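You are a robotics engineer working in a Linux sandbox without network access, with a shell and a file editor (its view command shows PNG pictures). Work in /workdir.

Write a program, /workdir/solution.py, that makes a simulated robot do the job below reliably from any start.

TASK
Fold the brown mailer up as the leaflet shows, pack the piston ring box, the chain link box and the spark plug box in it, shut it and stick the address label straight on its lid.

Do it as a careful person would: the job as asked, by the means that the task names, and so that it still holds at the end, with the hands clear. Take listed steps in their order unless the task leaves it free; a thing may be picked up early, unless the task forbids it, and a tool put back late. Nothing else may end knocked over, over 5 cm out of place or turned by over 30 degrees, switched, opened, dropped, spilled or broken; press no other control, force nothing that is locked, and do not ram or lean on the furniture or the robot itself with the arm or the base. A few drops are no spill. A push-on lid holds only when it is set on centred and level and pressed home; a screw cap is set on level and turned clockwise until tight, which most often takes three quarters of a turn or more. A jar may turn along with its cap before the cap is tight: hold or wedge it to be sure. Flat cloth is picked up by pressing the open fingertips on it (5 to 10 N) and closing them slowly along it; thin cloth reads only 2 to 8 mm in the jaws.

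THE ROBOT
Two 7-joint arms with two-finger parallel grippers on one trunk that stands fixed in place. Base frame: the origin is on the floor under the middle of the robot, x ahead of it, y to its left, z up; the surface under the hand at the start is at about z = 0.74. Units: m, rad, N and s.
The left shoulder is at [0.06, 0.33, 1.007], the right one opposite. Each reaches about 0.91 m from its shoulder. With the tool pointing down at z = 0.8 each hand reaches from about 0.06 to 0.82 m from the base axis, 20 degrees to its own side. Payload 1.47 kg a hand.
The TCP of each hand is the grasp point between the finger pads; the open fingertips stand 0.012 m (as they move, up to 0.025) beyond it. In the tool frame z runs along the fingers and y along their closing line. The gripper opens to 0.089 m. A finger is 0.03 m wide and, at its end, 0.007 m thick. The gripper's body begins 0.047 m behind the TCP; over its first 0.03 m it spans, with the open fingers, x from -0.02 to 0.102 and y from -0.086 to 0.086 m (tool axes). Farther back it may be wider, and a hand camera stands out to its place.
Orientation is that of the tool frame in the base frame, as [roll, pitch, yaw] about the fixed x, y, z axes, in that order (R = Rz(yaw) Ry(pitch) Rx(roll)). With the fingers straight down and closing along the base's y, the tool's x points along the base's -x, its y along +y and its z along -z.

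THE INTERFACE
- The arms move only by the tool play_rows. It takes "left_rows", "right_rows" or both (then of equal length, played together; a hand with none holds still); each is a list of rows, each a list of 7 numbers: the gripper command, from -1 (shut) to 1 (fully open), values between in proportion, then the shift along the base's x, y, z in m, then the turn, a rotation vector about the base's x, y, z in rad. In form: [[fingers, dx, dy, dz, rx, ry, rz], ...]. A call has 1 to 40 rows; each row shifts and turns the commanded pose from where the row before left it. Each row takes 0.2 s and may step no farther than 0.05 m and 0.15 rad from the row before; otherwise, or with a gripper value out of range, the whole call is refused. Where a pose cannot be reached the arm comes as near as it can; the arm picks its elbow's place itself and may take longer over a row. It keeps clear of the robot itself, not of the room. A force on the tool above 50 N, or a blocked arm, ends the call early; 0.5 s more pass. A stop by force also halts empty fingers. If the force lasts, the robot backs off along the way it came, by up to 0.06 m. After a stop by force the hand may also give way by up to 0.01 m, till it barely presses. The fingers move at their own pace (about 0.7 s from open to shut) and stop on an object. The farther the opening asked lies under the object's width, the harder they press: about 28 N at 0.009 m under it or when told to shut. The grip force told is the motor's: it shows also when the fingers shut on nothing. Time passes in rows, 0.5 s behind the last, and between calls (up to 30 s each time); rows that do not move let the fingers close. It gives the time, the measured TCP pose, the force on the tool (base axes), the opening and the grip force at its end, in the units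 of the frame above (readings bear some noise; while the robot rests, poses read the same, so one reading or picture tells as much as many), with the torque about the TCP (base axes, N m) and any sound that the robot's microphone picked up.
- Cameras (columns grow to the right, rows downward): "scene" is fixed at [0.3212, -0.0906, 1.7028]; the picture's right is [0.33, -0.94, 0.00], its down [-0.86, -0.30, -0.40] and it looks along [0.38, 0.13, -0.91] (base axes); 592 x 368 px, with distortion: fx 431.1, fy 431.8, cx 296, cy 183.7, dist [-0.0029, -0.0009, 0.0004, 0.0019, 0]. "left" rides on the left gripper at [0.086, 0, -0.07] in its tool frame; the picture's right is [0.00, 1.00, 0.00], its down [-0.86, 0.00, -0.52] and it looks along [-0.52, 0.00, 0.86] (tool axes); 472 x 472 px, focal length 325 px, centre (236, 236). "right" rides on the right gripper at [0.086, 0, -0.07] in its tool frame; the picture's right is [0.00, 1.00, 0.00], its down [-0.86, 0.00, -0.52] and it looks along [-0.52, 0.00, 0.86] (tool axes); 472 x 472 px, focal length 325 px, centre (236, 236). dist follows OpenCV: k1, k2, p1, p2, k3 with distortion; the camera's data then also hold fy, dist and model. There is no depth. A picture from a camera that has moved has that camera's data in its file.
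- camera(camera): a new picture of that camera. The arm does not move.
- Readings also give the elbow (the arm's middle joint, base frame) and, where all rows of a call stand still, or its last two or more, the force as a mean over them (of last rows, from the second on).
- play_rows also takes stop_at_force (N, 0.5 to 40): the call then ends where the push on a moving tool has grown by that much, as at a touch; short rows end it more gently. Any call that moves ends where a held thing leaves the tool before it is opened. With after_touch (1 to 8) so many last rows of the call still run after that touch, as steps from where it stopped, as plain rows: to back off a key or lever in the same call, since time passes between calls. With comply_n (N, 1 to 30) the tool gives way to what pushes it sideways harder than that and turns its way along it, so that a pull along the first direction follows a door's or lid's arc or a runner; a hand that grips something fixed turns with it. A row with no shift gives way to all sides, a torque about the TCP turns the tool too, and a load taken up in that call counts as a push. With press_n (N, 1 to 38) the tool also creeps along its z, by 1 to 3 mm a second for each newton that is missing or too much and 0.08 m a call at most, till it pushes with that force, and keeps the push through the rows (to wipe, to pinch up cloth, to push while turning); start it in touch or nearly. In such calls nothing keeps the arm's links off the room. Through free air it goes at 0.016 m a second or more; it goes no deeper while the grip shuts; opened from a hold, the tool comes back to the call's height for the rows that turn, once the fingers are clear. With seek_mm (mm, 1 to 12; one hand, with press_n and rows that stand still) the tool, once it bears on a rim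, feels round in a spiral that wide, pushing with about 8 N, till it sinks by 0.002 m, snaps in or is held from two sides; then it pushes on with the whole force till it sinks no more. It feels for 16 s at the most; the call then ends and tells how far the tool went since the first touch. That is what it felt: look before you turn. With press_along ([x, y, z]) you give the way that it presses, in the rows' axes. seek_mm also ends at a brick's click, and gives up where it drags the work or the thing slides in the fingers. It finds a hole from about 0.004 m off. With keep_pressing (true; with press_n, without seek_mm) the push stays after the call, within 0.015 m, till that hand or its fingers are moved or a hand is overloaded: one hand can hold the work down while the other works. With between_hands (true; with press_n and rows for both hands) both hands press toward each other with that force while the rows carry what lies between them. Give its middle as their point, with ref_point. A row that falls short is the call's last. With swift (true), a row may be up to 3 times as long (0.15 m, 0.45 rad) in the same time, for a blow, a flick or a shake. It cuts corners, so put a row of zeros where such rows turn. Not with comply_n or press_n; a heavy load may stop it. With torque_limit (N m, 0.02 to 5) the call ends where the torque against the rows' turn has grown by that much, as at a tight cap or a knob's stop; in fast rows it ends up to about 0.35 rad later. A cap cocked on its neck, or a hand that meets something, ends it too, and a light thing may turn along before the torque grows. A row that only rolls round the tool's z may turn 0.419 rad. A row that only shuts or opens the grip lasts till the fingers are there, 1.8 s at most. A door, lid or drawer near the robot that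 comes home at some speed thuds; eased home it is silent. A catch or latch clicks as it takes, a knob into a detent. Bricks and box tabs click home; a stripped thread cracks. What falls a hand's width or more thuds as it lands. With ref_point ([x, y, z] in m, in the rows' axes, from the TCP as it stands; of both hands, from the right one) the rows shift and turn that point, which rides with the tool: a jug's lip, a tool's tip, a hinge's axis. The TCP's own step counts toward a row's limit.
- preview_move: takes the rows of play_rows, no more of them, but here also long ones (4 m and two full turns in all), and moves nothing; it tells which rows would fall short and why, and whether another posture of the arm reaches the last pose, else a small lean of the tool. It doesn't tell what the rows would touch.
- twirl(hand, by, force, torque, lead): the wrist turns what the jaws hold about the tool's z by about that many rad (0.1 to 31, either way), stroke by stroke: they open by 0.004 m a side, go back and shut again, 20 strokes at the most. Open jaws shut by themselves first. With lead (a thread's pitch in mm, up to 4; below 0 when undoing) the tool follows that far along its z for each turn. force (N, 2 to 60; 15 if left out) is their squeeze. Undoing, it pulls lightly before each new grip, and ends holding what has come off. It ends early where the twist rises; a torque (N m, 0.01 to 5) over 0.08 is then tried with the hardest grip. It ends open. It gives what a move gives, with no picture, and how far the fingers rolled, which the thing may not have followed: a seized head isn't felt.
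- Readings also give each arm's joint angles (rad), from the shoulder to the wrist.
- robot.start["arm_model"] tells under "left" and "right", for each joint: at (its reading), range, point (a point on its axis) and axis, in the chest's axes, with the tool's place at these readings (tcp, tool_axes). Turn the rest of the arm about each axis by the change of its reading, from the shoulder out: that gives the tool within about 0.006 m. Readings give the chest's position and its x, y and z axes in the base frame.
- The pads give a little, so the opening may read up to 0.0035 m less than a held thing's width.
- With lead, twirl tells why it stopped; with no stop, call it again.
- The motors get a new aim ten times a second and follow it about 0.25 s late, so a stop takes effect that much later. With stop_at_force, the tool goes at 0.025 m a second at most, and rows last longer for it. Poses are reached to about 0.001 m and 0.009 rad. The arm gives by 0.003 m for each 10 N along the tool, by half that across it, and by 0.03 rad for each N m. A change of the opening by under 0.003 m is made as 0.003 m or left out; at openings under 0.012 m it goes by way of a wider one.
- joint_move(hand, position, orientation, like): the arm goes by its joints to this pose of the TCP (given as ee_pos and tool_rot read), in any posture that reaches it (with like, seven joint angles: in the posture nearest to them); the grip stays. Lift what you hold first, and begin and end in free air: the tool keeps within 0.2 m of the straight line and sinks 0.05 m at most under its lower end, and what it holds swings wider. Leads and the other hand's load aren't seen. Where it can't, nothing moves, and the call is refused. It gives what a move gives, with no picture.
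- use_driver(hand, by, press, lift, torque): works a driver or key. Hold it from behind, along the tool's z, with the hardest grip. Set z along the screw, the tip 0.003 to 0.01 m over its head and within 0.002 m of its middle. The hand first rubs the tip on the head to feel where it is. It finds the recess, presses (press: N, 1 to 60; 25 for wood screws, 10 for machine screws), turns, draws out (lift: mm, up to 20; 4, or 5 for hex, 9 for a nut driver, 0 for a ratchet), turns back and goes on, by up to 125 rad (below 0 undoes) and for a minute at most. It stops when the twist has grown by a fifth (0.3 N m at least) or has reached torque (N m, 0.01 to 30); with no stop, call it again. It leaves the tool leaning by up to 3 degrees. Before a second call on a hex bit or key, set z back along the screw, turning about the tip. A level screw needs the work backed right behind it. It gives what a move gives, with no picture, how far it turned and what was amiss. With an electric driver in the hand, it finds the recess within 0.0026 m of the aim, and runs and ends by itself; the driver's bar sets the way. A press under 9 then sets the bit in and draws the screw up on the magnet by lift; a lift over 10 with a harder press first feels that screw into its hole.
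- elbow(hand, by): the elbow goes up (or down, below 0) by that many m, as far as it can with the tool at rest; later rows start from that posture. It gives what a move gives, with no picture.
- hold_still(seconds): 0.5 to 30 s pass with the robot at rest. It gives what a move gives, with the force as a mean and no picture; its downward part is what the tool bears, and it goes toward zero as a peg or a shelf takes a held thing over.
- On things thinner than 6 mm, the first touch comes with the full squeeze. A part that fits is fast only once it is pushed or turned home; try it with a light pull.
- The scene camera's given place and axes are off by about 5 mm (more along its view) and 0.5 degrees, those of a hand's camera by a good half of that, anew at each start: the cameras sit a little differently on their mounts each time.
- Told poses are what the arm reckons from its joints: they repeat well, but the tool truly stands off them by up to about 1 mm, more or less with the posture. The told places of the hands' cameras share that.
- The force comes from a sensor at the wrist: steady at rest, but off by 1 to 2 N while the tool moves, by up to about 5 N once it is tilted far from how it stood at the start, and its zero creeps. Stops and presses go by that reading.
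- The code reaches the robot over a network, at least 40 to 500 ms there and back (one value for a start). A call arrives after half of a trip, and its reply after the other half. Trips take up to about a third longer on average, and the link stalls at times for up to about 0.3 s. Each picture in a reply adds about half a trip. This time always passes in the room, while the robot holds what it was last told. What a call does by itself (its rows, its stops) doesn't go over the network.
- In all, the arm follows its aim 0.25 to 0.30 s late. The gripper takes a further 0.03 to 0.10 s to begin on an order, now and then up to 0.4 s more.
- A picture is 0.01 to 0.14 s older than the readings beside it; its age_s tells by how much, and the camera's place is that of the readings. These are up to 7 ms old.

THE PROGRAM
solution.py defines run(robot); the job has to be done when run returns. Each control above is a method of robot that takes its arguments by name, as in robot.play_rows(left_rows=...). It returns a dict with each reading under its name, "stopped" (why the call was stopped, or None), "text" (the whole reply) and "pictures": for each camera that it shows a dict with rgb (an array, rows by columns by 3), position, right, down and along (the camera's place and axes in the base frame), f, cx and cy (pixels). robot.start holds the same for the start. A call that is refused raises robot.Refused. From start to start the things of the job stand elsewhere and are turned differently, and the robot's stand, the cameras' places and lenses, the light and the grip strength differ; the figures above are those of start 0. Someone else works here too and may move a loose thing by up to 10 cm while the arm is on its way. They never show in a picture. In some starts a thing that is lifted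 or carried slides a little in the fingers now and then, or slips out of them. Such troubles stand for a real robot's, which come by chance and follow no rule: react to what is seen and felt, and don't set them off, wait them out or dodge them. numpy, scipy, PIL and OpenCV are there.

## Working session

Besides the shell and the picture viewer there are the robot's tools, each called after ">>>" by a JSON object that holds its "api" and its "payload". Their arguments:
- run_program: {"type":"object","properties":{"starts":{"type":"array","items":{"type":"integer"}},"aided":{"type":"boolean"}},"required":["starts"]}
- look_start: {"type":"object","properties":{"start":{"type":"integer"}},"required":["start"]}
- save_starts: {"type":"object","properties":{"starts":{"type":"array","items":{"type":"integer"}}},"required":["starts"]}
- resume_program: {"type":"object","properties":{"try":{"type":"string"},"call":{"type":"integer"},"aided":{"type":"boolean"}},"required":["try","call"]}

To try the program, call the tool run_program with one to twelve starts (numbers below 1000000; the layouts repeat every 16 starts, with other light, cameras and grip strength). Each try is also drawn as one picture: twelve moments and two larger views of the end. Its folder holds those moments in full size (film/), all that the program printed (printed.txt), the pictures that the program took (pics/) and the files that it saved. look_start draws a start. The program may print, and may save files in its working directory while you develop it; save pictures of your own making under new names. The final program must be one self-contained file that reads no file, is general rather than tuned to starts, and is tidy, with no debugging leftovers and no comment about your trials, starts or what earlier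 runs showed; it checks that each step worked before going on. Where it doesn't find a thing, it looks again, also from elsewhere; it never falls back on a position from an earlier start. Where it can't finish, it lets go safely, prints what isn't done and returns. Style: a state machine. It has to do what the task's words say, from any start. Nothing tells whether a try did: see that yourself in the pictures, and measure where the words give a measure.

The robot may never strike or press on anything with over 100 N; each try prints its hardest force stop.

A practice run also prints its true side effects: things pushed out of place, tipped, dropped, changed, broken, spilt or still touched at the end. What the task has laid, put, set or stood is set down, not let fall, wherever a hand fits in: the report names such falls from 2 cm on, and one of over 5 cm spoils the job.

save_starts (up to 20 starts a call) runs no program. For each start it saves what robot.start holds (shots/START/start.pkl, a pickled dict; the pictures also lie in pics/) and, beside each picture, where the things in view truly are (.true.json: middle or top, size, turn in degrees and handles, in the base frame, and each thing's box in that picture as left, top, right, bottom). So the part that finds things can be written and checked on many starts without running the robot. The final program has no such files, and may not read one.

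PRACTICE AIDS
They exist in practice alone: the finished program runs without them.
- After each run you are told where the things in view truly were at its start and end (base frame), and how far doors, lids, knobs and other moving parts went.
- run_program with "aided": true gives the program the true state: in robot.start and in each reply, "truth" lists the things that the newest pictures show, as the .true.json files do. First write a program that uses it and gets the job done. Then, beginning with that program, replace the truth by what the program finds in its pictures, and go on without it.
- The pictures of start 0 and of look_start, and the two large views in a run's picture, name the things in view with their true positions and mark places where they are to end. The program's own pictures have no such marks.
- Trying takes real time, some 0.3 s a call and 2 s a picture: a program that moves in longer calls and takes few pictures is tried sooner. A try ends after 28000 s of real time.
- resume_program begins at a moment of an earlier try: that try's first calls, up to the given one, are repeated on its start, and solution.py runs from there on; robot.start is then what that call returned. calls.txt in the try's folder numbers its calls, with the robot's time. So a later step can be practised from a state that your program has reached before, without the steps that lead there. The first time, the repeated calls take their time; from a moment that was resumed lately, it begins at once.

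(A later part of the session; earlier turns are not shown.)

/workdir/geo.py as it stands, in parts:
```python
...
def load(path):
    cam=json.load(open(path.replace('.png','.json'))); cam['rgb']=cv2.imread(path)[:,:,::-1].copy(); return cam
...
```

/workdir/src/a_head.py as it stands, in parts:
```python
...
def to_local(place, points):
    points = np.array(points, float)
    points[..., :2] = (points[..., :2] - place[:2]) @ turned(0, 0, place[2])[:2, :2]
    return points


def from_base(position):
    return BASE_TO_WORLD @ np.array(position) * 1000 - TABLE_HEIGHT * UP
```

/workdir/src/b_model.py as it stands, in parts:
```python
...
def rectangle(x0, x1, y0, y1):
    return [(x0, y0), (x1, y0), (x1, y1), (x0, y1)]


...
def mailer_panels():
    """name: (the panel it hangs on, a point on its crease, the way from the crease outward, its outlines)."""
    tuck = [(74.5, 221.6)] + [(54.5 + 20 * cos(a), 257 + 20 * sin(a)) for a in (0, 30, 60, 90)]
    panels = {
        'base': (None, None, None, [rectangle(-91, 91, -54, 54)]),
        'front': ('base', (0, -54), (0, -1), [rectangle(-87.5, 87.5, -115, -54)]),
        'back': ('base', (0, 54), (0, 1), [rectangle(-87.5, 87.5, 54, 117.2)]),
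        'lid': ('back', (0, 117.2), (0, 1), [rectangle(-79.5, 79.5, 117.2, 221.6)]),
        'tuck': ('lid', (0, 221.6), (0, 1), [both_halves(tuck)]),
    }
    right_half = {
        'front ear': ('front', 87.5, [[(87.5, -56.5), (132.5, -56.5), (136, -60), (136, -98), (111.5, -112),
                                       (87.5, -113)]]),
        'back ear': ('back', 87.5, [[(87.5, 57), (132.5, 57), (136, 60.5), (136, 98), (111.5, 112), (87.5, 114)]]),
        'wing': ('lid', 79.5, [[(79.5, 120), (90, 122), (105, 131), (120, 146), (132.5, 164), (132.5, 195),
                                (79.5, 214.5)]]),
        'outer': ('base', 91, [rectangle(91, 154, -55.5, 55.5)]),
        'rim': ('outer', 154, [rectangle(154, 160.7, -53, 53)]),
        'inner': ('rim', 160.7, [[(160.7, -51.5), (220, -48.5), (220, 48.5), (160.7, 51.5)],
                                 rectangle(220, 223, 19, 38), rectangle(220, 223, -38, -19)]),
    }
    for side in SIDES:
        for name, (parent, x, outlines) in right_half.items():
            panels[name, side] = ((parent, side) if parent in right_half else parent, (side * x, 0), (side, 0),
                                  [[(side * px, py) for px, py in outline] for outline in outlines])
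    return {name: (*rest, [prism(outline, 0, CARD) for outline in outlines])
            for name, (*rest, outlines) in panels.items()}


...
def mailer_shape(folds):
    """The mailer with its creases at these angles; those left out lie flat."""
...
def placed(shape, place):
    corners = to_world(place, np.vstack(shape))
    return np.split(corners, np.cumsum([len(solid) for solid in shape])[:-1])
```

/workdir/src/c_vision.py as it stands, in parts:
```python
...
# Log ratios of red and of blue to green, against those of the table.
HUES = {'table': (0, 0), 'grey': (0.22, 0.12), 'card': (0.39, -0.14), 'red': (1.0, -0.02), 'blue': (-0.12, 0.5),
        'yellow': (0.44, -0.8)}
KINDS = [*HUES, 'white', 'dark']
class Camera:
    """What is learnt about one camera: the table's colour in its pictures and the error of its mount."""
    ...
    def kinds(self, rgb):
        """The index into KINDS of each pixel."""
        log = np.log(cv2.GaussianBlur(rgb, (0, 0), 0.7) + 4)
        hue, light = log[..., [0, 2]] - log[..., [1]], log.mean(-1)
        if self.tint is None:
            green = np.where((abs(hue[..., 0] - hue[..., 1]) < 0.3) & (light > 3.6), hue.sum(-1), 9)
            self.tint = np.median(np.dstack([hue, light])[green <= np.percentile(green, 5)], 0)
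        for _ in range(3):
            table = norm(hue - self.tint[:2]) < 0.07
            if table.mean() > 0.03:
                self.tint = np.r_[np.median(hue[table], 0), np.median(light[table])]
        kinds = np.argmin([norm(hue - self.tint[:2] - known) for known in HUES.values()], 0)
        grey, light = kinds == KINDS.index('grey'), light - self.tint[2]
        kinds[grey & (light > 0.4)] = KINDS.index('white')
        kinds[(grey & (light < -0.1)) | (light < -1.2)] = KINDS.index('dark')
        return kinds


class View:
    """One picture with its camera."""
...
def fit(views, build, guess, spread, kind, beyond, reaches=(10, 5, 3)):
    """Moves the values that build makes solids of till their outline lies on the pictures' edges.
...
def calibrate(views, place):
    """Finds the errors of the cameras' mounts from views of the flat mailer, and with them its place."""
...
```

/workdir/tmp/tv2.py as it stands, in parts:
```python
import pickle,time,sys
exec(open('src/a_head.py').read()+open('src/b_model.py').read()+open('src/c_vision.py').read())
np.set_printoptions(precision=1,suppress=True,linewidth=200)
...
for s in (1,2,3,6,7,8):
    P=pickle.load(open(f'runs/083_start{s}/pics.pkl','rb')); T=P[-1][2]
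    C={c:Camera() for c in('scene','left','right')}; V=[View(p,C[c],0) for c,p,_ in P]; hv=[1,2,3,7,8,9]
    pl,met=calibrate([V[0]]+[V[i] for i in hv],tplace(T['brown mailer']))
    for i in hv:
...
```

View /workdir/tmp/res.png

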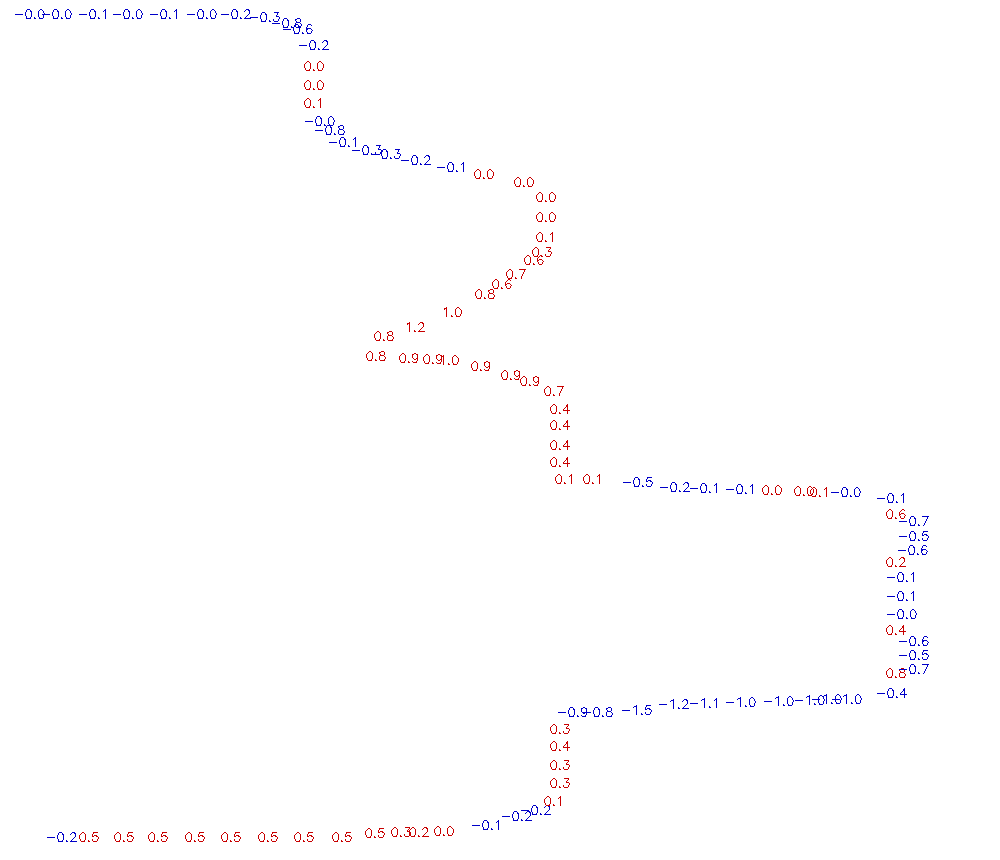

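View /workdir/tmp/k.png

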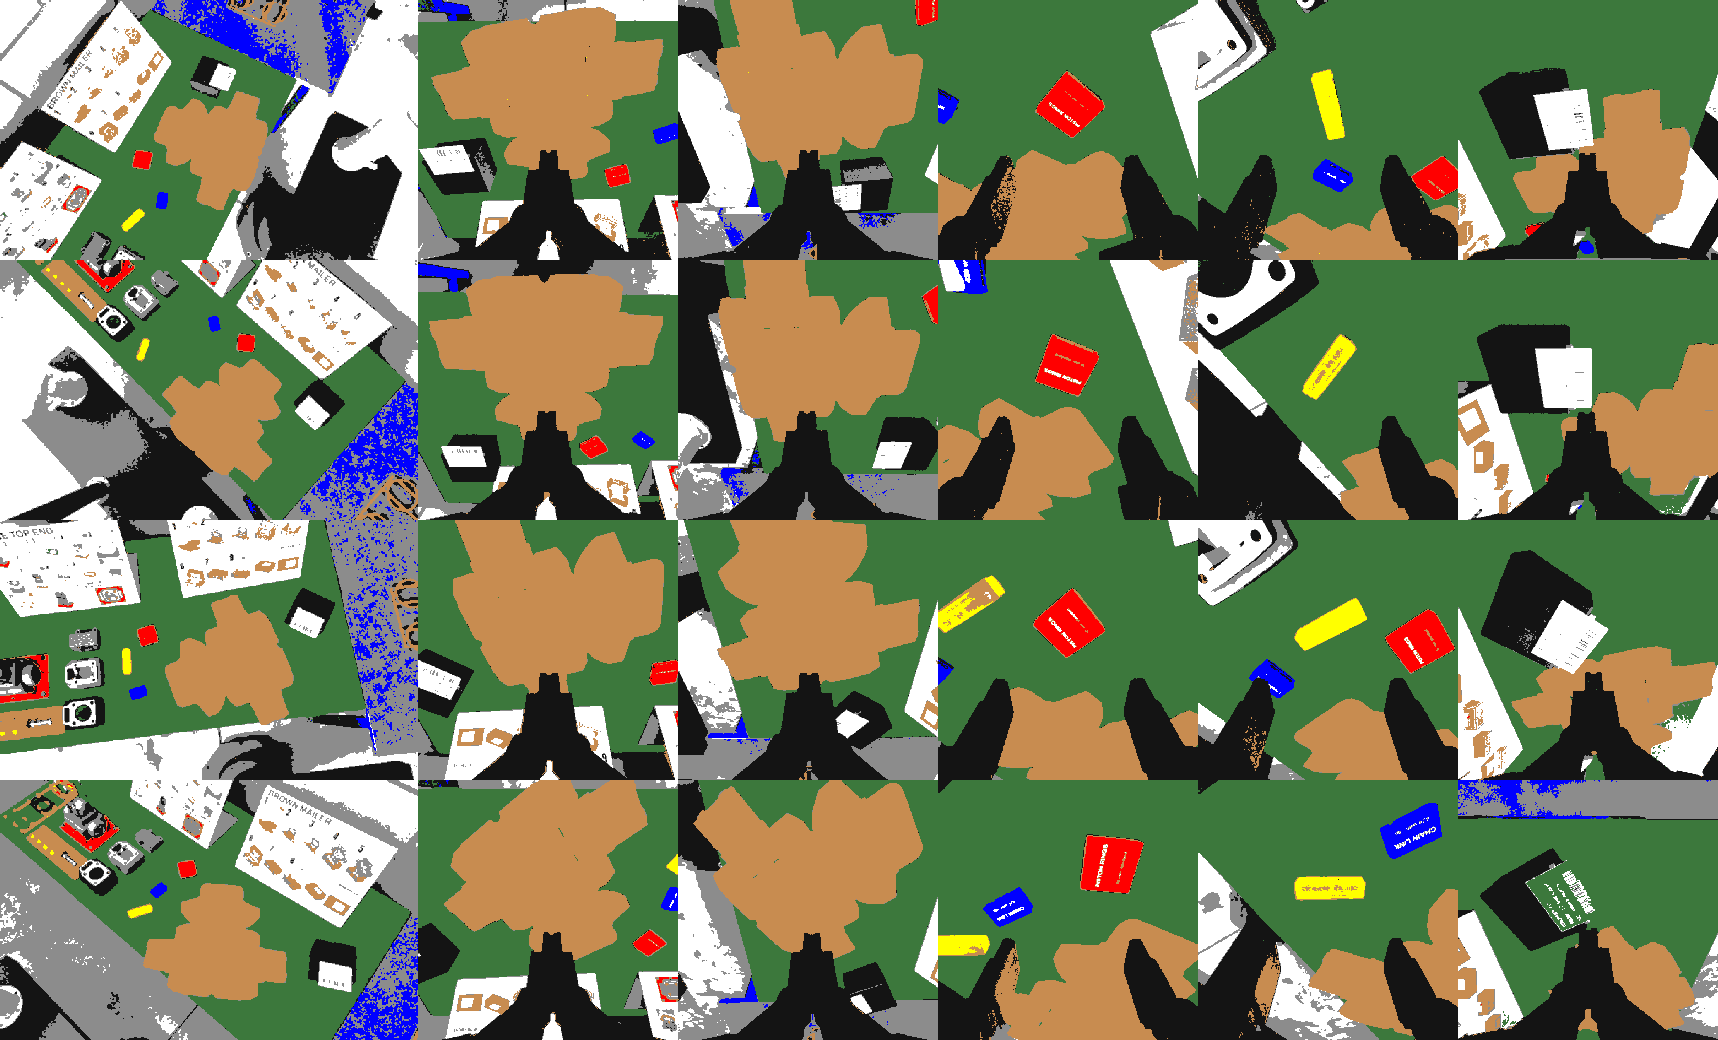

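```bash
cd /workdir && python3 - <<'E'
s=open('src/c_vision.py').read()
s=s.replace("'red': (1.0, -0.02), 'blue': (-0.12, 0.5),\n        'yellow': (0.44, -0.8)}","'red': (0.85, -0.02), 'blue': (-0.12, 0.55),\n        'yellow': (0.42, -0.58)}")
s=s.replace("kinds[grey & (light > 0.4)] =","kinds[(grey & (light > 0.4)) | (rgb.min(-1) > 215)] =")
open('src/c_vision.py','w').write(s)
s=open('src/b_model.py').read()
s=s.replace("rectangle(91, 154, -55.5, 55.5)","rectangle(91, 154, -55, 55)").replace("[(160.7, -51.5), (220, -48.5), (220, 48.5), (160.7, 51.5)]","[(160.7, -51), (220, -48), (220, 48), (160.7, 51)]")
s=s.replace("rectangle(-87.5, 87.5, -115, -54)","rectangle(-87.5, 87.5, -115.7, -54)").replace("222.5","223").replace("220, 223, 19","220, 222.5, 19").replace("220, 223, -38","220, 222.5, -38")
s=s.replace("(136, 60.5), (136, 98), (111.5, 112), (87.5, 114)","(136, 60.5), (136, 98.5), (111.5, 112.5), (87.5, 114.5)").replace("(79.5, 120), (90, 122), (105, 131), (120, 146), (132.5, 164), (132.5, 195),\n                                (79.5, 214.5)","(79.5, 118.5), (90, 120.5), (105, 129.5), (120, 144.5), (132.5, 163), (132.5, 194.5),\n                                (79.5, 214)")
s=s.replace("257 + 20","256.5 + 20").replace("(136, -98), (111.5, -112),\n                                       (87.5, -113)","(136, -98.5), (111.5, -112.2),\n                                       (87.5, -113.5)")
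open('src/b_model.py','w').write(s)
E
cat > tmp/tv3.py <<'E'
import pickle,time,sys
exec(open('src/a_head.py').read()+open('src/b_model.py').read()+open('src/c_vision.py').read())
np.set_printoptions(precision=1,suppress=True,linewidth=200)
def tplace(t): return np.r_[from_base(t['centre'])[:2],t['yaw']+90]
flat=mailer_shape({}); D={}
import glob,json
for f in glob.glob('shots/*/pics/*scene.true.json'):
    T={t['name']:t for t in json.load(open(f))['things']}
    for n,t in T.items():
        if n.startswith('brown mailer ') and 'brown mailer' in T: D.setdefault(n[13:].replace('left ','').replace('right ',''),[]).append(abs(to_local(tplace(T['brown mailer']),from_base(t['centre']))[:2]))
print({k:np.mean(v,0).round(1).tolist() for k,v in D.items()})
for s in (1,2,3,6,7,8):
    P=pickle.load(open(f'runs/083_start{s}/pics.pkl','rb')); T=P[-1][2]
    C={c:Camera() for c in('scene','left','right')}; V=[View(p,C[c],0) for c,p,_ in P]; hv=[1,2,3,7,8,9,4,5,10]
    pl,met=calibrate([V[0]]+[V[i] for i in hv[:6]],tplace(T['brown mailer'])); cams=[C['left'],C['right']]; m0=[c.mount.copy() for c in cams]
    def build(v):
        for c,m in zip(cams,v[4:].reshape(-1,6)): c.mount=m
        return placed([s*[1+v[3]/100,1+v[3]/100,1] for s in flat],v[:3])
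    v,un,met=fit([V[i] for i in hv],build,np.r_[pl,0,m0[0],m0[1]],np.r_[30,30,10,10,np.tile([5,5,10,1,1,1],2)],'card',['table'],(4,3,3))
    print(s,pl-tplace(T['brown mailer']),m0[0][2].round(1),m0[1][2].round(1),'scale%',v[3].round(2),un[3].round(2),v[6].round(1),v[12].round(1))
E
python3 tmp/tv3.py
```

```text
Traceback (most recent call last):
  File "/workdir/tmp/tv3.py", line 10, in <module>
    if n.startswith('brown mailer ') and 'brown mailer' in T: D.setdefault(n[13:].replace('left ','').replace('right ',''),[]).append(abs(to_local(tplace(T['brown mailer']),from_base(t['centre']))[:2]))
                                                                                                                                                                                       ~^^^^^^^^^^
KeyError: 'centre'
```

```bash
cd /workdir && sed -i "s/and 'brown mailer' in T:/and 'brown mailer' in T and 'centre' in t:/" tmp/tv3.py; python3 tmp/tv3.py
```

```text
{'front ear': [111.3, 84.2], 'outer wall': [122.6, 0.6], 'wall top': [157.3, 0.6], 'inner wall': [191.6, 0.7], 'front wall': [0.4, 85.3], 'back ear': [111.3, 84.0], 'back wall': [0.4, 85.5], 'tuck flap': [1.4, 249.4], 'lid wing': [102.9, 169.6], 'lid': [0.9, 169.5]}
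1 [-0.6  0.6 -0.2] 5.4 -6.1 scale% 0.29 0.06 4.3 -7.4
2 [ 0.  -0.3 -0.8] 5.4 5.6 scale% 0.54 0.05 3.2 3.1
3 [-0.4 -0.3 -0.3] 13.4 3.5 scale% 0.55 0.05 11.3 1.4
6 [-0.4  0.6 -0.1] 5.5 5.5 scale% 0.55 0.06 3.4 3.4
7 [-0.5  1.4  0.4] 8.2 4.8 scale% 0.52 0.05 6.1 2.8
8 [ 0.5  1.1 -0.3] 6.2 3.6 scale% 0.37 0.05 4.8 2.1
```

```bash
cd /workdir && python3 - <<'E'
s=open('src/b_model.py').read()
s=s.replace("-115.7","-116.5").replace("256.5 + 20","257.7 + 20").replace("(220, -48), (220, 48)","(221.2, -48.2), (221.2, 48.2)").replace("220, 222.5, 19","221, 223.6, 19").replace("220, 222.5, -38","221, 223.6, -38")
s=s.replace("(136, ","(136.8, ").replace("(132.5, 163), (132.5, 194.5)","(133.2, 164), (133.2, 195.5)").replace("(79.5, 214)","(79.5, 215)").replace("(111.5, 112.5), (87.5, 114.5)","(112, 113), (87.5, 115)").replace("(111.5, -112.2)","(112, -113)").replace("(87.5, -113.5)","(87.5, -114.5)").replace("98.5","99").replace("(74.5, 221.6)] + [(54.5","(75, 221.6)] + [(55")
open('src/b_model.py','w').write(s)
E
for r in 044 045 046 055 056 057 058; do echo "== $r"; sed -n '/^def run/,$p' runs/${r}_start13/solution.py | cut -c1-260; done;  for r in 045 046 056 057 058; do echo "== $r"; grep -v '^\.$' runs/${r}_start13/printed.txt | cut -c1-200 | sed 's/L\[.*\] R/R/' | tail -13; done
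```

```text
== 044
def run(robot):
    b=Bot(robot); b.box()
    b.go('right',[230,100,150,10,10,0],v=30)
    b.unhold('left',30); b.box()
    b.go('right',[260,60,170,0,0,0],[260,60,170,0,0,180],v=30,w=0.14)
    b.hold('left',-35,-3,-20,0,-90,22); b.show('hold')
    ears(b,1); b.pic('right','scene')
== 045
def run(robot):
    b=Bot(robot); b.box()
    b.go('right',[230,100,150,10,10,0],v=30)
    b.unhold('left',30); b.box()
    b.go('right',[260,60,170,0,0,0],[260,60,170,0,0,180],v=30,w=0.14)
    b.hold('left',-20,-3,-15,0,-90,22); b.show('hold')
    ears(b,1); b.go('right',[200,0,120,10,0,200]); b.pic('right','scene')
== 046
def run(robot):
    b=Bot(robot); b.box()
    b.unhold('left',10); b.hold('left',-20,-3,-15,0,-90,28)
    side(b,1); b.go('right',[185,0,120,10,0,262],w=0.14); b.pic('right','scene')
== 055
def run(robot):
    b=Bot(robot); b.lax=True; b.box(); b.resume=False
    b.go('right',[83,15,34,0,-28,270],g=22,v=3,still=3); b.sync('right'); b.box(); b.show('open')
    b.hold('left',-130,0,0,0,0,0) if 0 else 0
    b.go('left',[-150,96,60,-45,0,0],[-190,0,130,-20,0,-45],[-40,-3,130,-15,0,-90],v=30); b.box(); b.hold('left',-20,-3,-15,0,-90,25)
    b.go('right',[87,12,22,0,-28,270],g=0,v=3,still=4); b.show('shut'); F0=b.F('right')
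    b.go('right',[87,12,22,0,-28,270],g=12.5,v=3,still=2); b.show('12')
    b.go('right',[93,12,22,0,-28,270],v=3,still=2); b.show('bias')
    for z in(19,16,13,10,7,4,2):
        b.go('right',[93,12,z,0,-28,270],v=4,still=2); b.show(z)
        if b.F('right')[2]>30: break
== 056
def run(robot):
    b=Bot(robot); b.box()
    b.unhold('left',100); b.go('left',[-190,40,130,-20,0,-20],v=30,w=0.14); b.show('free')
    ears(b,-1); side(b,-1); roll(b,-1); b.pic('scene')
== 057
def run(robot):
    b=Bot(robot); b.box()
    b.go('right',[89,12,30,0,-28,270],g=22,v=5); b.go('right',[89,0,90,0,-10,270],v=20); b.show('off')
    b.unhold('left',100); b.go('left',[-190,40,130,-20,0,-20],v=30,w=0.14); b.box(); b.show('free')
    b.go('right',[120,0,130,0,0,270],[120,0,130,0,0,0],[35,-3,90,8,0,0],g=0,w=0.14); b.hold('right',35,-3,8,0,0,28); b.show('hold')
    ears(b,-1); side(b,-1); roll(b,-1); b.pic('scene')
== 058
def run(robot):
    b=Bot(robot); b.box()
    b.go('right',[35,-3,40,8,0,0],still=1); b.sync('right'); b.hold('right',35,-3,8,0,0,28); b.show('hold')
    ears(b,-1); side(b,-1); roll(b,-1); b.pic('scene')
== 045
hold t160 R[261 60 170|-0 0 -0|g0] M 0 0 1 y0 t0 | BW=82 FW=85 LBE=-14 LID=-29 RBE=-14 RFE=-8
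e90 t168 R[102 20 13|1 -0 -0|g0] M -1 -1 1 y-1 t0 | BW=90 FW=85 LBE=-14 LID=-30 RBE=84 RFE=-8 RLW=1
be t180 R[61 23 12|0 -1 0|g0] M -1 -1 1 y-1 t0 | BW=76 FW=85 LBE=-14 LID=-30 RBE=153 RFE=-8 RLW=1
rel t183 R[136 -10 17|-0 -0 0|g0] M -1 -1 1 y-1 t0 | BW=76 FW=85 LBE=-14 LID=-30 RBE=91 RFE=-8 RLW=1
e90 t191 R[101 -19 12|2 0 0|g0] M -1 -1 1 y-1 t0 | BW=76 FW=86 LBE=-14 LID=-30 RBE=91 RFE=86 RLW=1
fe t202 R[62 -22 11|0 1 1|g0] M 0 -1 1 y-1 t0 | BW=76 FW=82 LBE=-14 LID=-30 RBE=91 RFE=147 RLW=1
rel t204 R[136 -9 19|0 -0 0|g0] M 0 -1 1 y-1 t0 | BW=76 FW=81 LBE=-14 LID=-30 RBE=91 RFE=87 RLW=1
== 046
pry 0:8.6 15:7.8 35:7.8 55:7.0 75:0.8 t234 R[189 -2 58|2 -0 1|g0] M -2 -2 1 y0 t0 | BW=76 FW=81 LBE=-14 LID=-30 RBE=91 RFE=87 RIW=57 RLW=1 ROW=5 RWT=14
eng t238 R[242 -0 1|0 0 0|g0] M -2 -2 1 y0 t0 | BW=76 FW=81 LBE=-14 LID=-30 RBE=91 RFE=87 RIW=26 RLW=1 RWT=3
in t242 R[120 0 40|1 0 2|g0] M -2 -2 1 y0 t0 | BW=76 FW=81 LBE=-14 LID=-30 RBE=91 RFE=87 RIW=130 RLW=1 ROW=2 RWT=11
rel t250 R[210 -0 42|0 0 -0|g0] M -2 -2 1 y0 t0 | BW=76 FW=81 LBE=-14 LID=-30 RBE=91 RFE=87 RIW=75 RLW=1 RWT=4
pry 0:5.5 0:6.5 15:5.4 30:6.4 45:3.3 t263 R[153 -1 48|4 0 1|g0] M -2 -2 1 y0 t0 | BW=76 FW=81 LBE=-14 LID=-30 RBE=91 RFE=87 RIW=76 RLW=1 ROW=46 RWT=5
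out t265 R[106 0 40|2 0 0|g0] M -2 -2 1 y0 t0 | BW=76 FW=81 LBE=-14 LID=-30 RBE=91 RFE=89 RIW=75 RLW=1 ROW=89 RWT=4
rel t272 R[185 -0 111|0 0 0|g0] M -2 -2 1 y0 t0 | BW=76 FW=81 LBE=-14 LID=-30 RBE=91 RFE=87 RIW=75 RLW=1 ROW=49 RWT=4
== 056
                            ~~~~^^^^^^
  File "solution.py", line 224, in roll
    b.go(h,*M(J(*W[0])),gaps=[62]); b.go(h,*M(*[J(*w) for w in W[1:]]),gaps=[w[2] for w in W[1:]],v=7); b.show('rolled')
                                    ~~~~^^^^^^^^^^^^^^^^^^^^^^^^^^^^^^^^^^^^^^^^^^^^^^^^^^^^^^^^^^^^^^
  File "solution.py", line 103, in go
    def go(s,h,*poses,g=None,**kw): return s.play({h:list(poses)},grip={} if g is None else {h:g},**kw)
                                           ~~~~~~^^^^^^^^^^^^^^^^^^^^^^^^^^^^^^^^^^^^^^^^^^^^^^^^^^^^^^
  File "solution.py", line 82, in play
    r=s.take(s.robot.play_rows(**{h+'_rows':s.rows(s.q[h],seq[h][a:a+40],gs[h][a:a+40]) for h in hs},**kw))
  File "solution.py", line 53, in take
    if r.get('stopped') and 'as was asked' not in r['stopped']: print('   STOPPED',r['stopped'][:90]); 'held thing' in r['stopped'] or s.show('stop'); assert s.lax or 'held thing' in r['stopped']
                                                                                                                                                              ^^^^^^^^^^^^^^^^^^^^^^^^^^^^^^^^^^^^^
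AssertionError
== 057
                                                                                     ~~~~~~^^^^^^^^^^^^^^^^^^^^^^^^
  File "solution.py", line 110, in hold
    k=0.7*n; s.go(h,[*(np.array([x,y,z-1-0.45*k])-0.33*k*s.radial(h,(x,y))-0.5*np.r_[side,0]),lx,ly,az],v=3,still=1)
             ~~~~^^^^^^^^^^^^^^^^^^^^^^^^^^^^^^^^^^^^^^^^^^^^^^^^^^^^^^^^^^^^^^^^^^^^^^^^^^^^^^^^^^^^^^^^^^^^^^^^^^^
  File "solution.py", line 103, in go
    def go(s,h,*poses,g=None,**kw): return s.play({h:list(poses)},grip={} if g is None else {h:g},**kw)
                                           ~~~~~~^^^^^^^^^^^^^^^^^^^^^^^^^^^^^^^^^^^^^^^^^^^^^^^^^^^^^^
  File "solution.py", line 82, in play
    r=s.take(s.robot.play_rows(**{h+'_rows':s.rows(s.q[h],seq[h][a:a+40],gs[h][a:a+40]) for h in hs},**kw))
  File "solution.py", line 53, in take
    if r.get('stopped') and 'as was asked' not in r['stopped']: print('   STOPPED',r['stopped'][:90]); 'held thing' in r['stopped'] or s.show('stop'); assert s.lax or 'held thing' in r['stopped']
                                                                                                                                                              ^^^^^^^^^^^^^^^^^^^^^^^^^^^^^^^^^^^^^
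AssertionError
== 058
pry 0:10.8 15:6.4 30:5.5 45:10.1 t529 R[37 -4 4|1 0 28|g0] M 1 -0 1 y0 t0 | BW=89 FW=87 LBE=90 LIW=93 LOW=41 LID=-31 RBE=90 RFE=90 RIW=95 ROW=90 RWT=84
out t531 R[40 -4 4|6 -1 29|g0] M 5 2 1 y-1 t0 | BW=89 FW=87 LBE=90 LIW=92 LOW=86 LID=-31 RBE=90 RFE=90 RIW=95 ROW=90 RWT=84
rel t539 R[40 -4 4|5 -1 29|g0] M 4 2 1 y-1 t0 | BW=89 FW=87 LBE=90 LIW=92 LOW=86 LID=-31 RBE=90 RFE=90 RIW=95 ROW=90 RWT=84
rolled t551 R[40 -4 4|4 -1 29|g0] M 4 2 1 y-1 t0 | BW=89 FW=87 LBE=90 LIW=139 LOW=90 LID=-31 RBE=90 RFE=90 RIW=95 ROW=90 RWT=84
13 t553 R[38 -5 4|3 -1 28|g0] M 2 1 1 y-1 t0 | BW=89 FW=87 LBE=90 LIW=128 LOW=90 LID=-31 RBE=90 RFE=90 RIW=95 ROW=90 RWT=84
shut t555 R[38 -5 4|2 -0 28|g0] M 2 1 1 y-1 t0 | BW=89 FW=87 LBE=90 LIW=122 LOW=90 LID=-31 RBE=90 RFE=90 RIW=95 ROW=90 RWT=84
bias t559 R[38 -4 4|2 -0 28|g0] M 2 1 1 y-1 t0 | BW=89 FW=87 LBE=90 LIW=124 LOW=90 LID=-31 RBE=90 RFE=90 RIW=95 ROW=90 RWT=84
15 t561 R[38 -4 4|2 -0 28|g0] M 2 1 1 y-1 t0 | BW=89 FW=87 LBE=90 LIW=121 LOW=90 LID=-31 RBE=90 RFE=90 RIW=95 ROW=90 RWT=84
11 t563 R[38 -4 4|2 0 28|g0] M 2 1 1 y-1 t0 | BW=89 FW=87 LBE=90 LIW=108 LOW=90 LID=-31 RBE=90 RFE=90 RIW=95 ROW=90 RWT=84
   !! heard: click, click
8 t564 R[38 -4 4|2 0 28|g0] M 2 1 1 y-1 t0 | BW=89 FW=87 LBE=90 LIW=99 LOW=90 LID=-31 RBE=90 RFE=90 RIW=95 ROW=90 RWT=84
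5 t566 R[38 -4 4|2 1 27|g0] M 2 1 1 y-1 t0 | BW=89 FW=87 LBE=90 LIW=96 LOW=90 LID=-31 RBE=90 RFE=90 RIW=95 ROW=90 RWT=84
2 t567 R[38 -4 4|2 1 27|g0] M 2 1 1 y-1 t0 | BW=89 FW=87 LBE=90 LIW=93 LOW=90 LID=-31 RBE=90 RFE=90 RIW=95 ROW=90 RWT=84
```

```bash
cd /workdir && for r in 047 048 049 050 051 052 053 054; do echo "== $r"; sed -n '/^def run/,$p' runs/${r}_start13/solution.py | cut -c1-240 | grep -i -n "wall\|180\]\|,96,\|bw\|push" | head -4; done; grep -v '^\.$' runs/058_start13/printed.txt | cut -c1-200 | sed 's/R\[.*\] M/M/; s/RBE.*//' | head -19;  grep -v '^\.$' runs/058_start13/printed.txt | sed 's/R\[.*//' | tail -9; grep -v '^\.$' runs/053_start13/printed.txt | cut -c1-200 | sed 's/L\[.*\] R/R/' | head -8
```

```text
== 047
== 048
== 049
== 050
== 051
8:    b.go('left',[-40,-95,48,-10,0,-90],[-60,-95,130,-10,0,-90],[-190,0,130,-20,0,-45],[-190,96,60,-45,0,0],[-110,96,30,-50,0,0],v=25); b.show('behind')
== 052
== 053
== 054
hold t440 L[-188 42 130|-0 -0 -0|g0] M 0 1 1 y0 t0 | BW=88 FW=88 LBE=2 LID=-31 
e90 t448 L[-102 19 13|-1 0 -1|g0] M 0 1 1 y0 t0 | BW=89 FW=87 LBE=86 LID=-31 
be t460 L[-61 22 12|-0 -1 -0|g0] M 0 1 1 y0 t0 | BW=89 FW=87 LBE=151 LID=-31 
rel t462 L[-135 -11 18|-0 -0 -0|g0] M 0 1 1 y0 t0 | BW=89 FW=87 LBE=90 LID=-31 
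e90 t469 L[-101 -21 13|-2 -0 -0|g0] M 0 1 1 y0 t0 | BW=89 FW=87 LBE=90 LID=-31 
fe t480 L[-62 -23 12|-0 1 0|g0] M 0 1 1 y0 t0 | BW=89 FW=87 LBE=90 LID=-31 
rel t482 L[-135 -12 20|-0 0 -0|g0] M 0 1 1 y0 t0 | BW=89 FW=87 LBE=90 LID=-31 
pry 0:12.5 15:7.3 35:7.9 55:6.0 75:1.0 t500 L[-191 -2 57|-2 0 1|g0] M 0 0 1 y0 t0 | BW=89 FW=87 LBE=90 LIW=59 LOW=5 LID=-31 
eng t503 L[-241 -0 1|0 0 0|g0] M 0 0 1 y0 t0 | BW=89 FW=87 LBE=90 LIW=26 LID=-31 
in t508 L[-114 0 15|1 0 2|g0] M 0 0 1 y0 t0 | BW=89 FW=87 LBE=90 LIW=155 LID=-31 
rel t518 L[-210 0 42|-0 -0 0|g0] M 0 0 1 y0 t0 | BW=89 FW=87 LBE=90 LIW=91 LID=-31 
pry 0:10.8 15:6.4 30:5.5 45:10.1 t529 L[-158 -1 47|-9 -1 5|g0] M 1 -0 1 y0 t0 | BW=89 FW=87 LBE=90 LIW=93 LOW=41 LID=-31 
out t531 L[-106 1 41|-2 0 0|g0] M 5 2 1 y-1 t0 | BW=89 FW=87 LBE=90 LIW=92 LOW=86 LID=-31 
rel t539 L[-185 -1 110|-0 0 -0|g0] M 4 2 1 y-1 t0 | BW=89 FW=87 LBE=90 LIW=92 LOW=86 LID=-31 
rolled t551 L[-76 0 23|3 0 4|g30] M 4 2 1 y-1 t0 | BW=89 FW=87 LBE=90 LIW=139 LOW=90 LID=-31 
13 t553 L[-82 -1 20|7 1 -0|g15] M 2 1 1 y-1 t0 | BW=89 FW=87 LBE=90 LIW=128 LOW=90 LID=-31 
shut t555 L[-86 -1 19|6 1 0|g9] M 2 1 1 y-1 t0 | BW=89 FW=87 LBE=90 LIW=122 LOW=90 LID=-31 
bias t559 L[-88 10 24|8 -0 -1|g14] M 2 1 1 y-1 t0 | BW=89 FW=87 LBE=90 LIW=124 LOW=90 LID=-31 
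15 t561 L[-88 11 19|5 -1 6|g14] M 2 1 1 y-1 t0 | BW=89 FW=87 LBE=90 LIW=121 LOW=90 LID=-31 
13 t553 L[-82 -1 20|7 1 -0|g15] 
shut t555 L[-86 -1 19|6 1 0|g9] 
bias t559 L[-88 10 24|8 -0 -1|g14] 
15 t561 L[-88 11 19|5 -1 6|g14] 
11 t563 L[-88 10 17|3 -2 12|g14] 
   !! heard: click, click
8 t564 L[-88 10 16|1 -3 16|g13] 
5 t566 L[-87 10 15|0 -4 23|g13] 
2 t567 L[-87 9 14|-2 -6 29|g13] 
open t319 R[88 1 13|-1 -0 -0|g20] M 0 0 1 y0 t0 | BW=80 FW=81 LBE=-14 RBE=90 RFE=90 RIW=120 RLW=1 ROW=90 RWT=54
lean t321 R[84 12 23|-0 -0 1|g20] M 0 0 1 y0 t0 | BW=80 FW=81 LBE=-14 RBE=90 RFE=90 RIW=119 RLW=1 ROW=90 RWT=49
19 t323 R[83 12 20|-0 -0 3|g20] M 0 0 1 y0 t0 | BW=80 FW=81 LBE=-14 RBE=90 RFE=90 RIW=118 RLW=1 ROW=90 RWT=51
16 t324 R[83 12 19|0 -2 10|g20] M 0 0 1 y0 t0 | BW=80 FW=81 LBE=-14 RBE=90 RFE=90 RIW=111 RLW=1 ROW=90 RWT=58
13 t325 R[82 11 18|2 -4 17|g20] M 0 0 1 y0 t0 | BW=81 FW=81 LBE=-14 RBE=90 RFE=90 RIW=107 RLW=1 ROW=90 RWT=61
10 t327 R[82 12 17|2 -5 23|g20] M -0 1 1 y0 t0 | BW=81 FW=81 LBE=-14 RBE=90 RFE=90 RIW=103 RLW=1 ROW=90 RWT=66
7 t328 R[82 12 16|4 -7 30|g21] M -0 1 1 y0 t0 | BW=81 FW=82 LBE=-14 RBE=90 RFE=90 RIW=101 RLW=1 ROW=90 RWT=68
4 t330 R[82 12 16|5 -9 38|g21] M -0 1 1 y0 t0 | BW=82 FW=82 LBE=-14 RBE=90 RFE=90 RIW=97 RLW=1 ROW=90 RWT=71
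```

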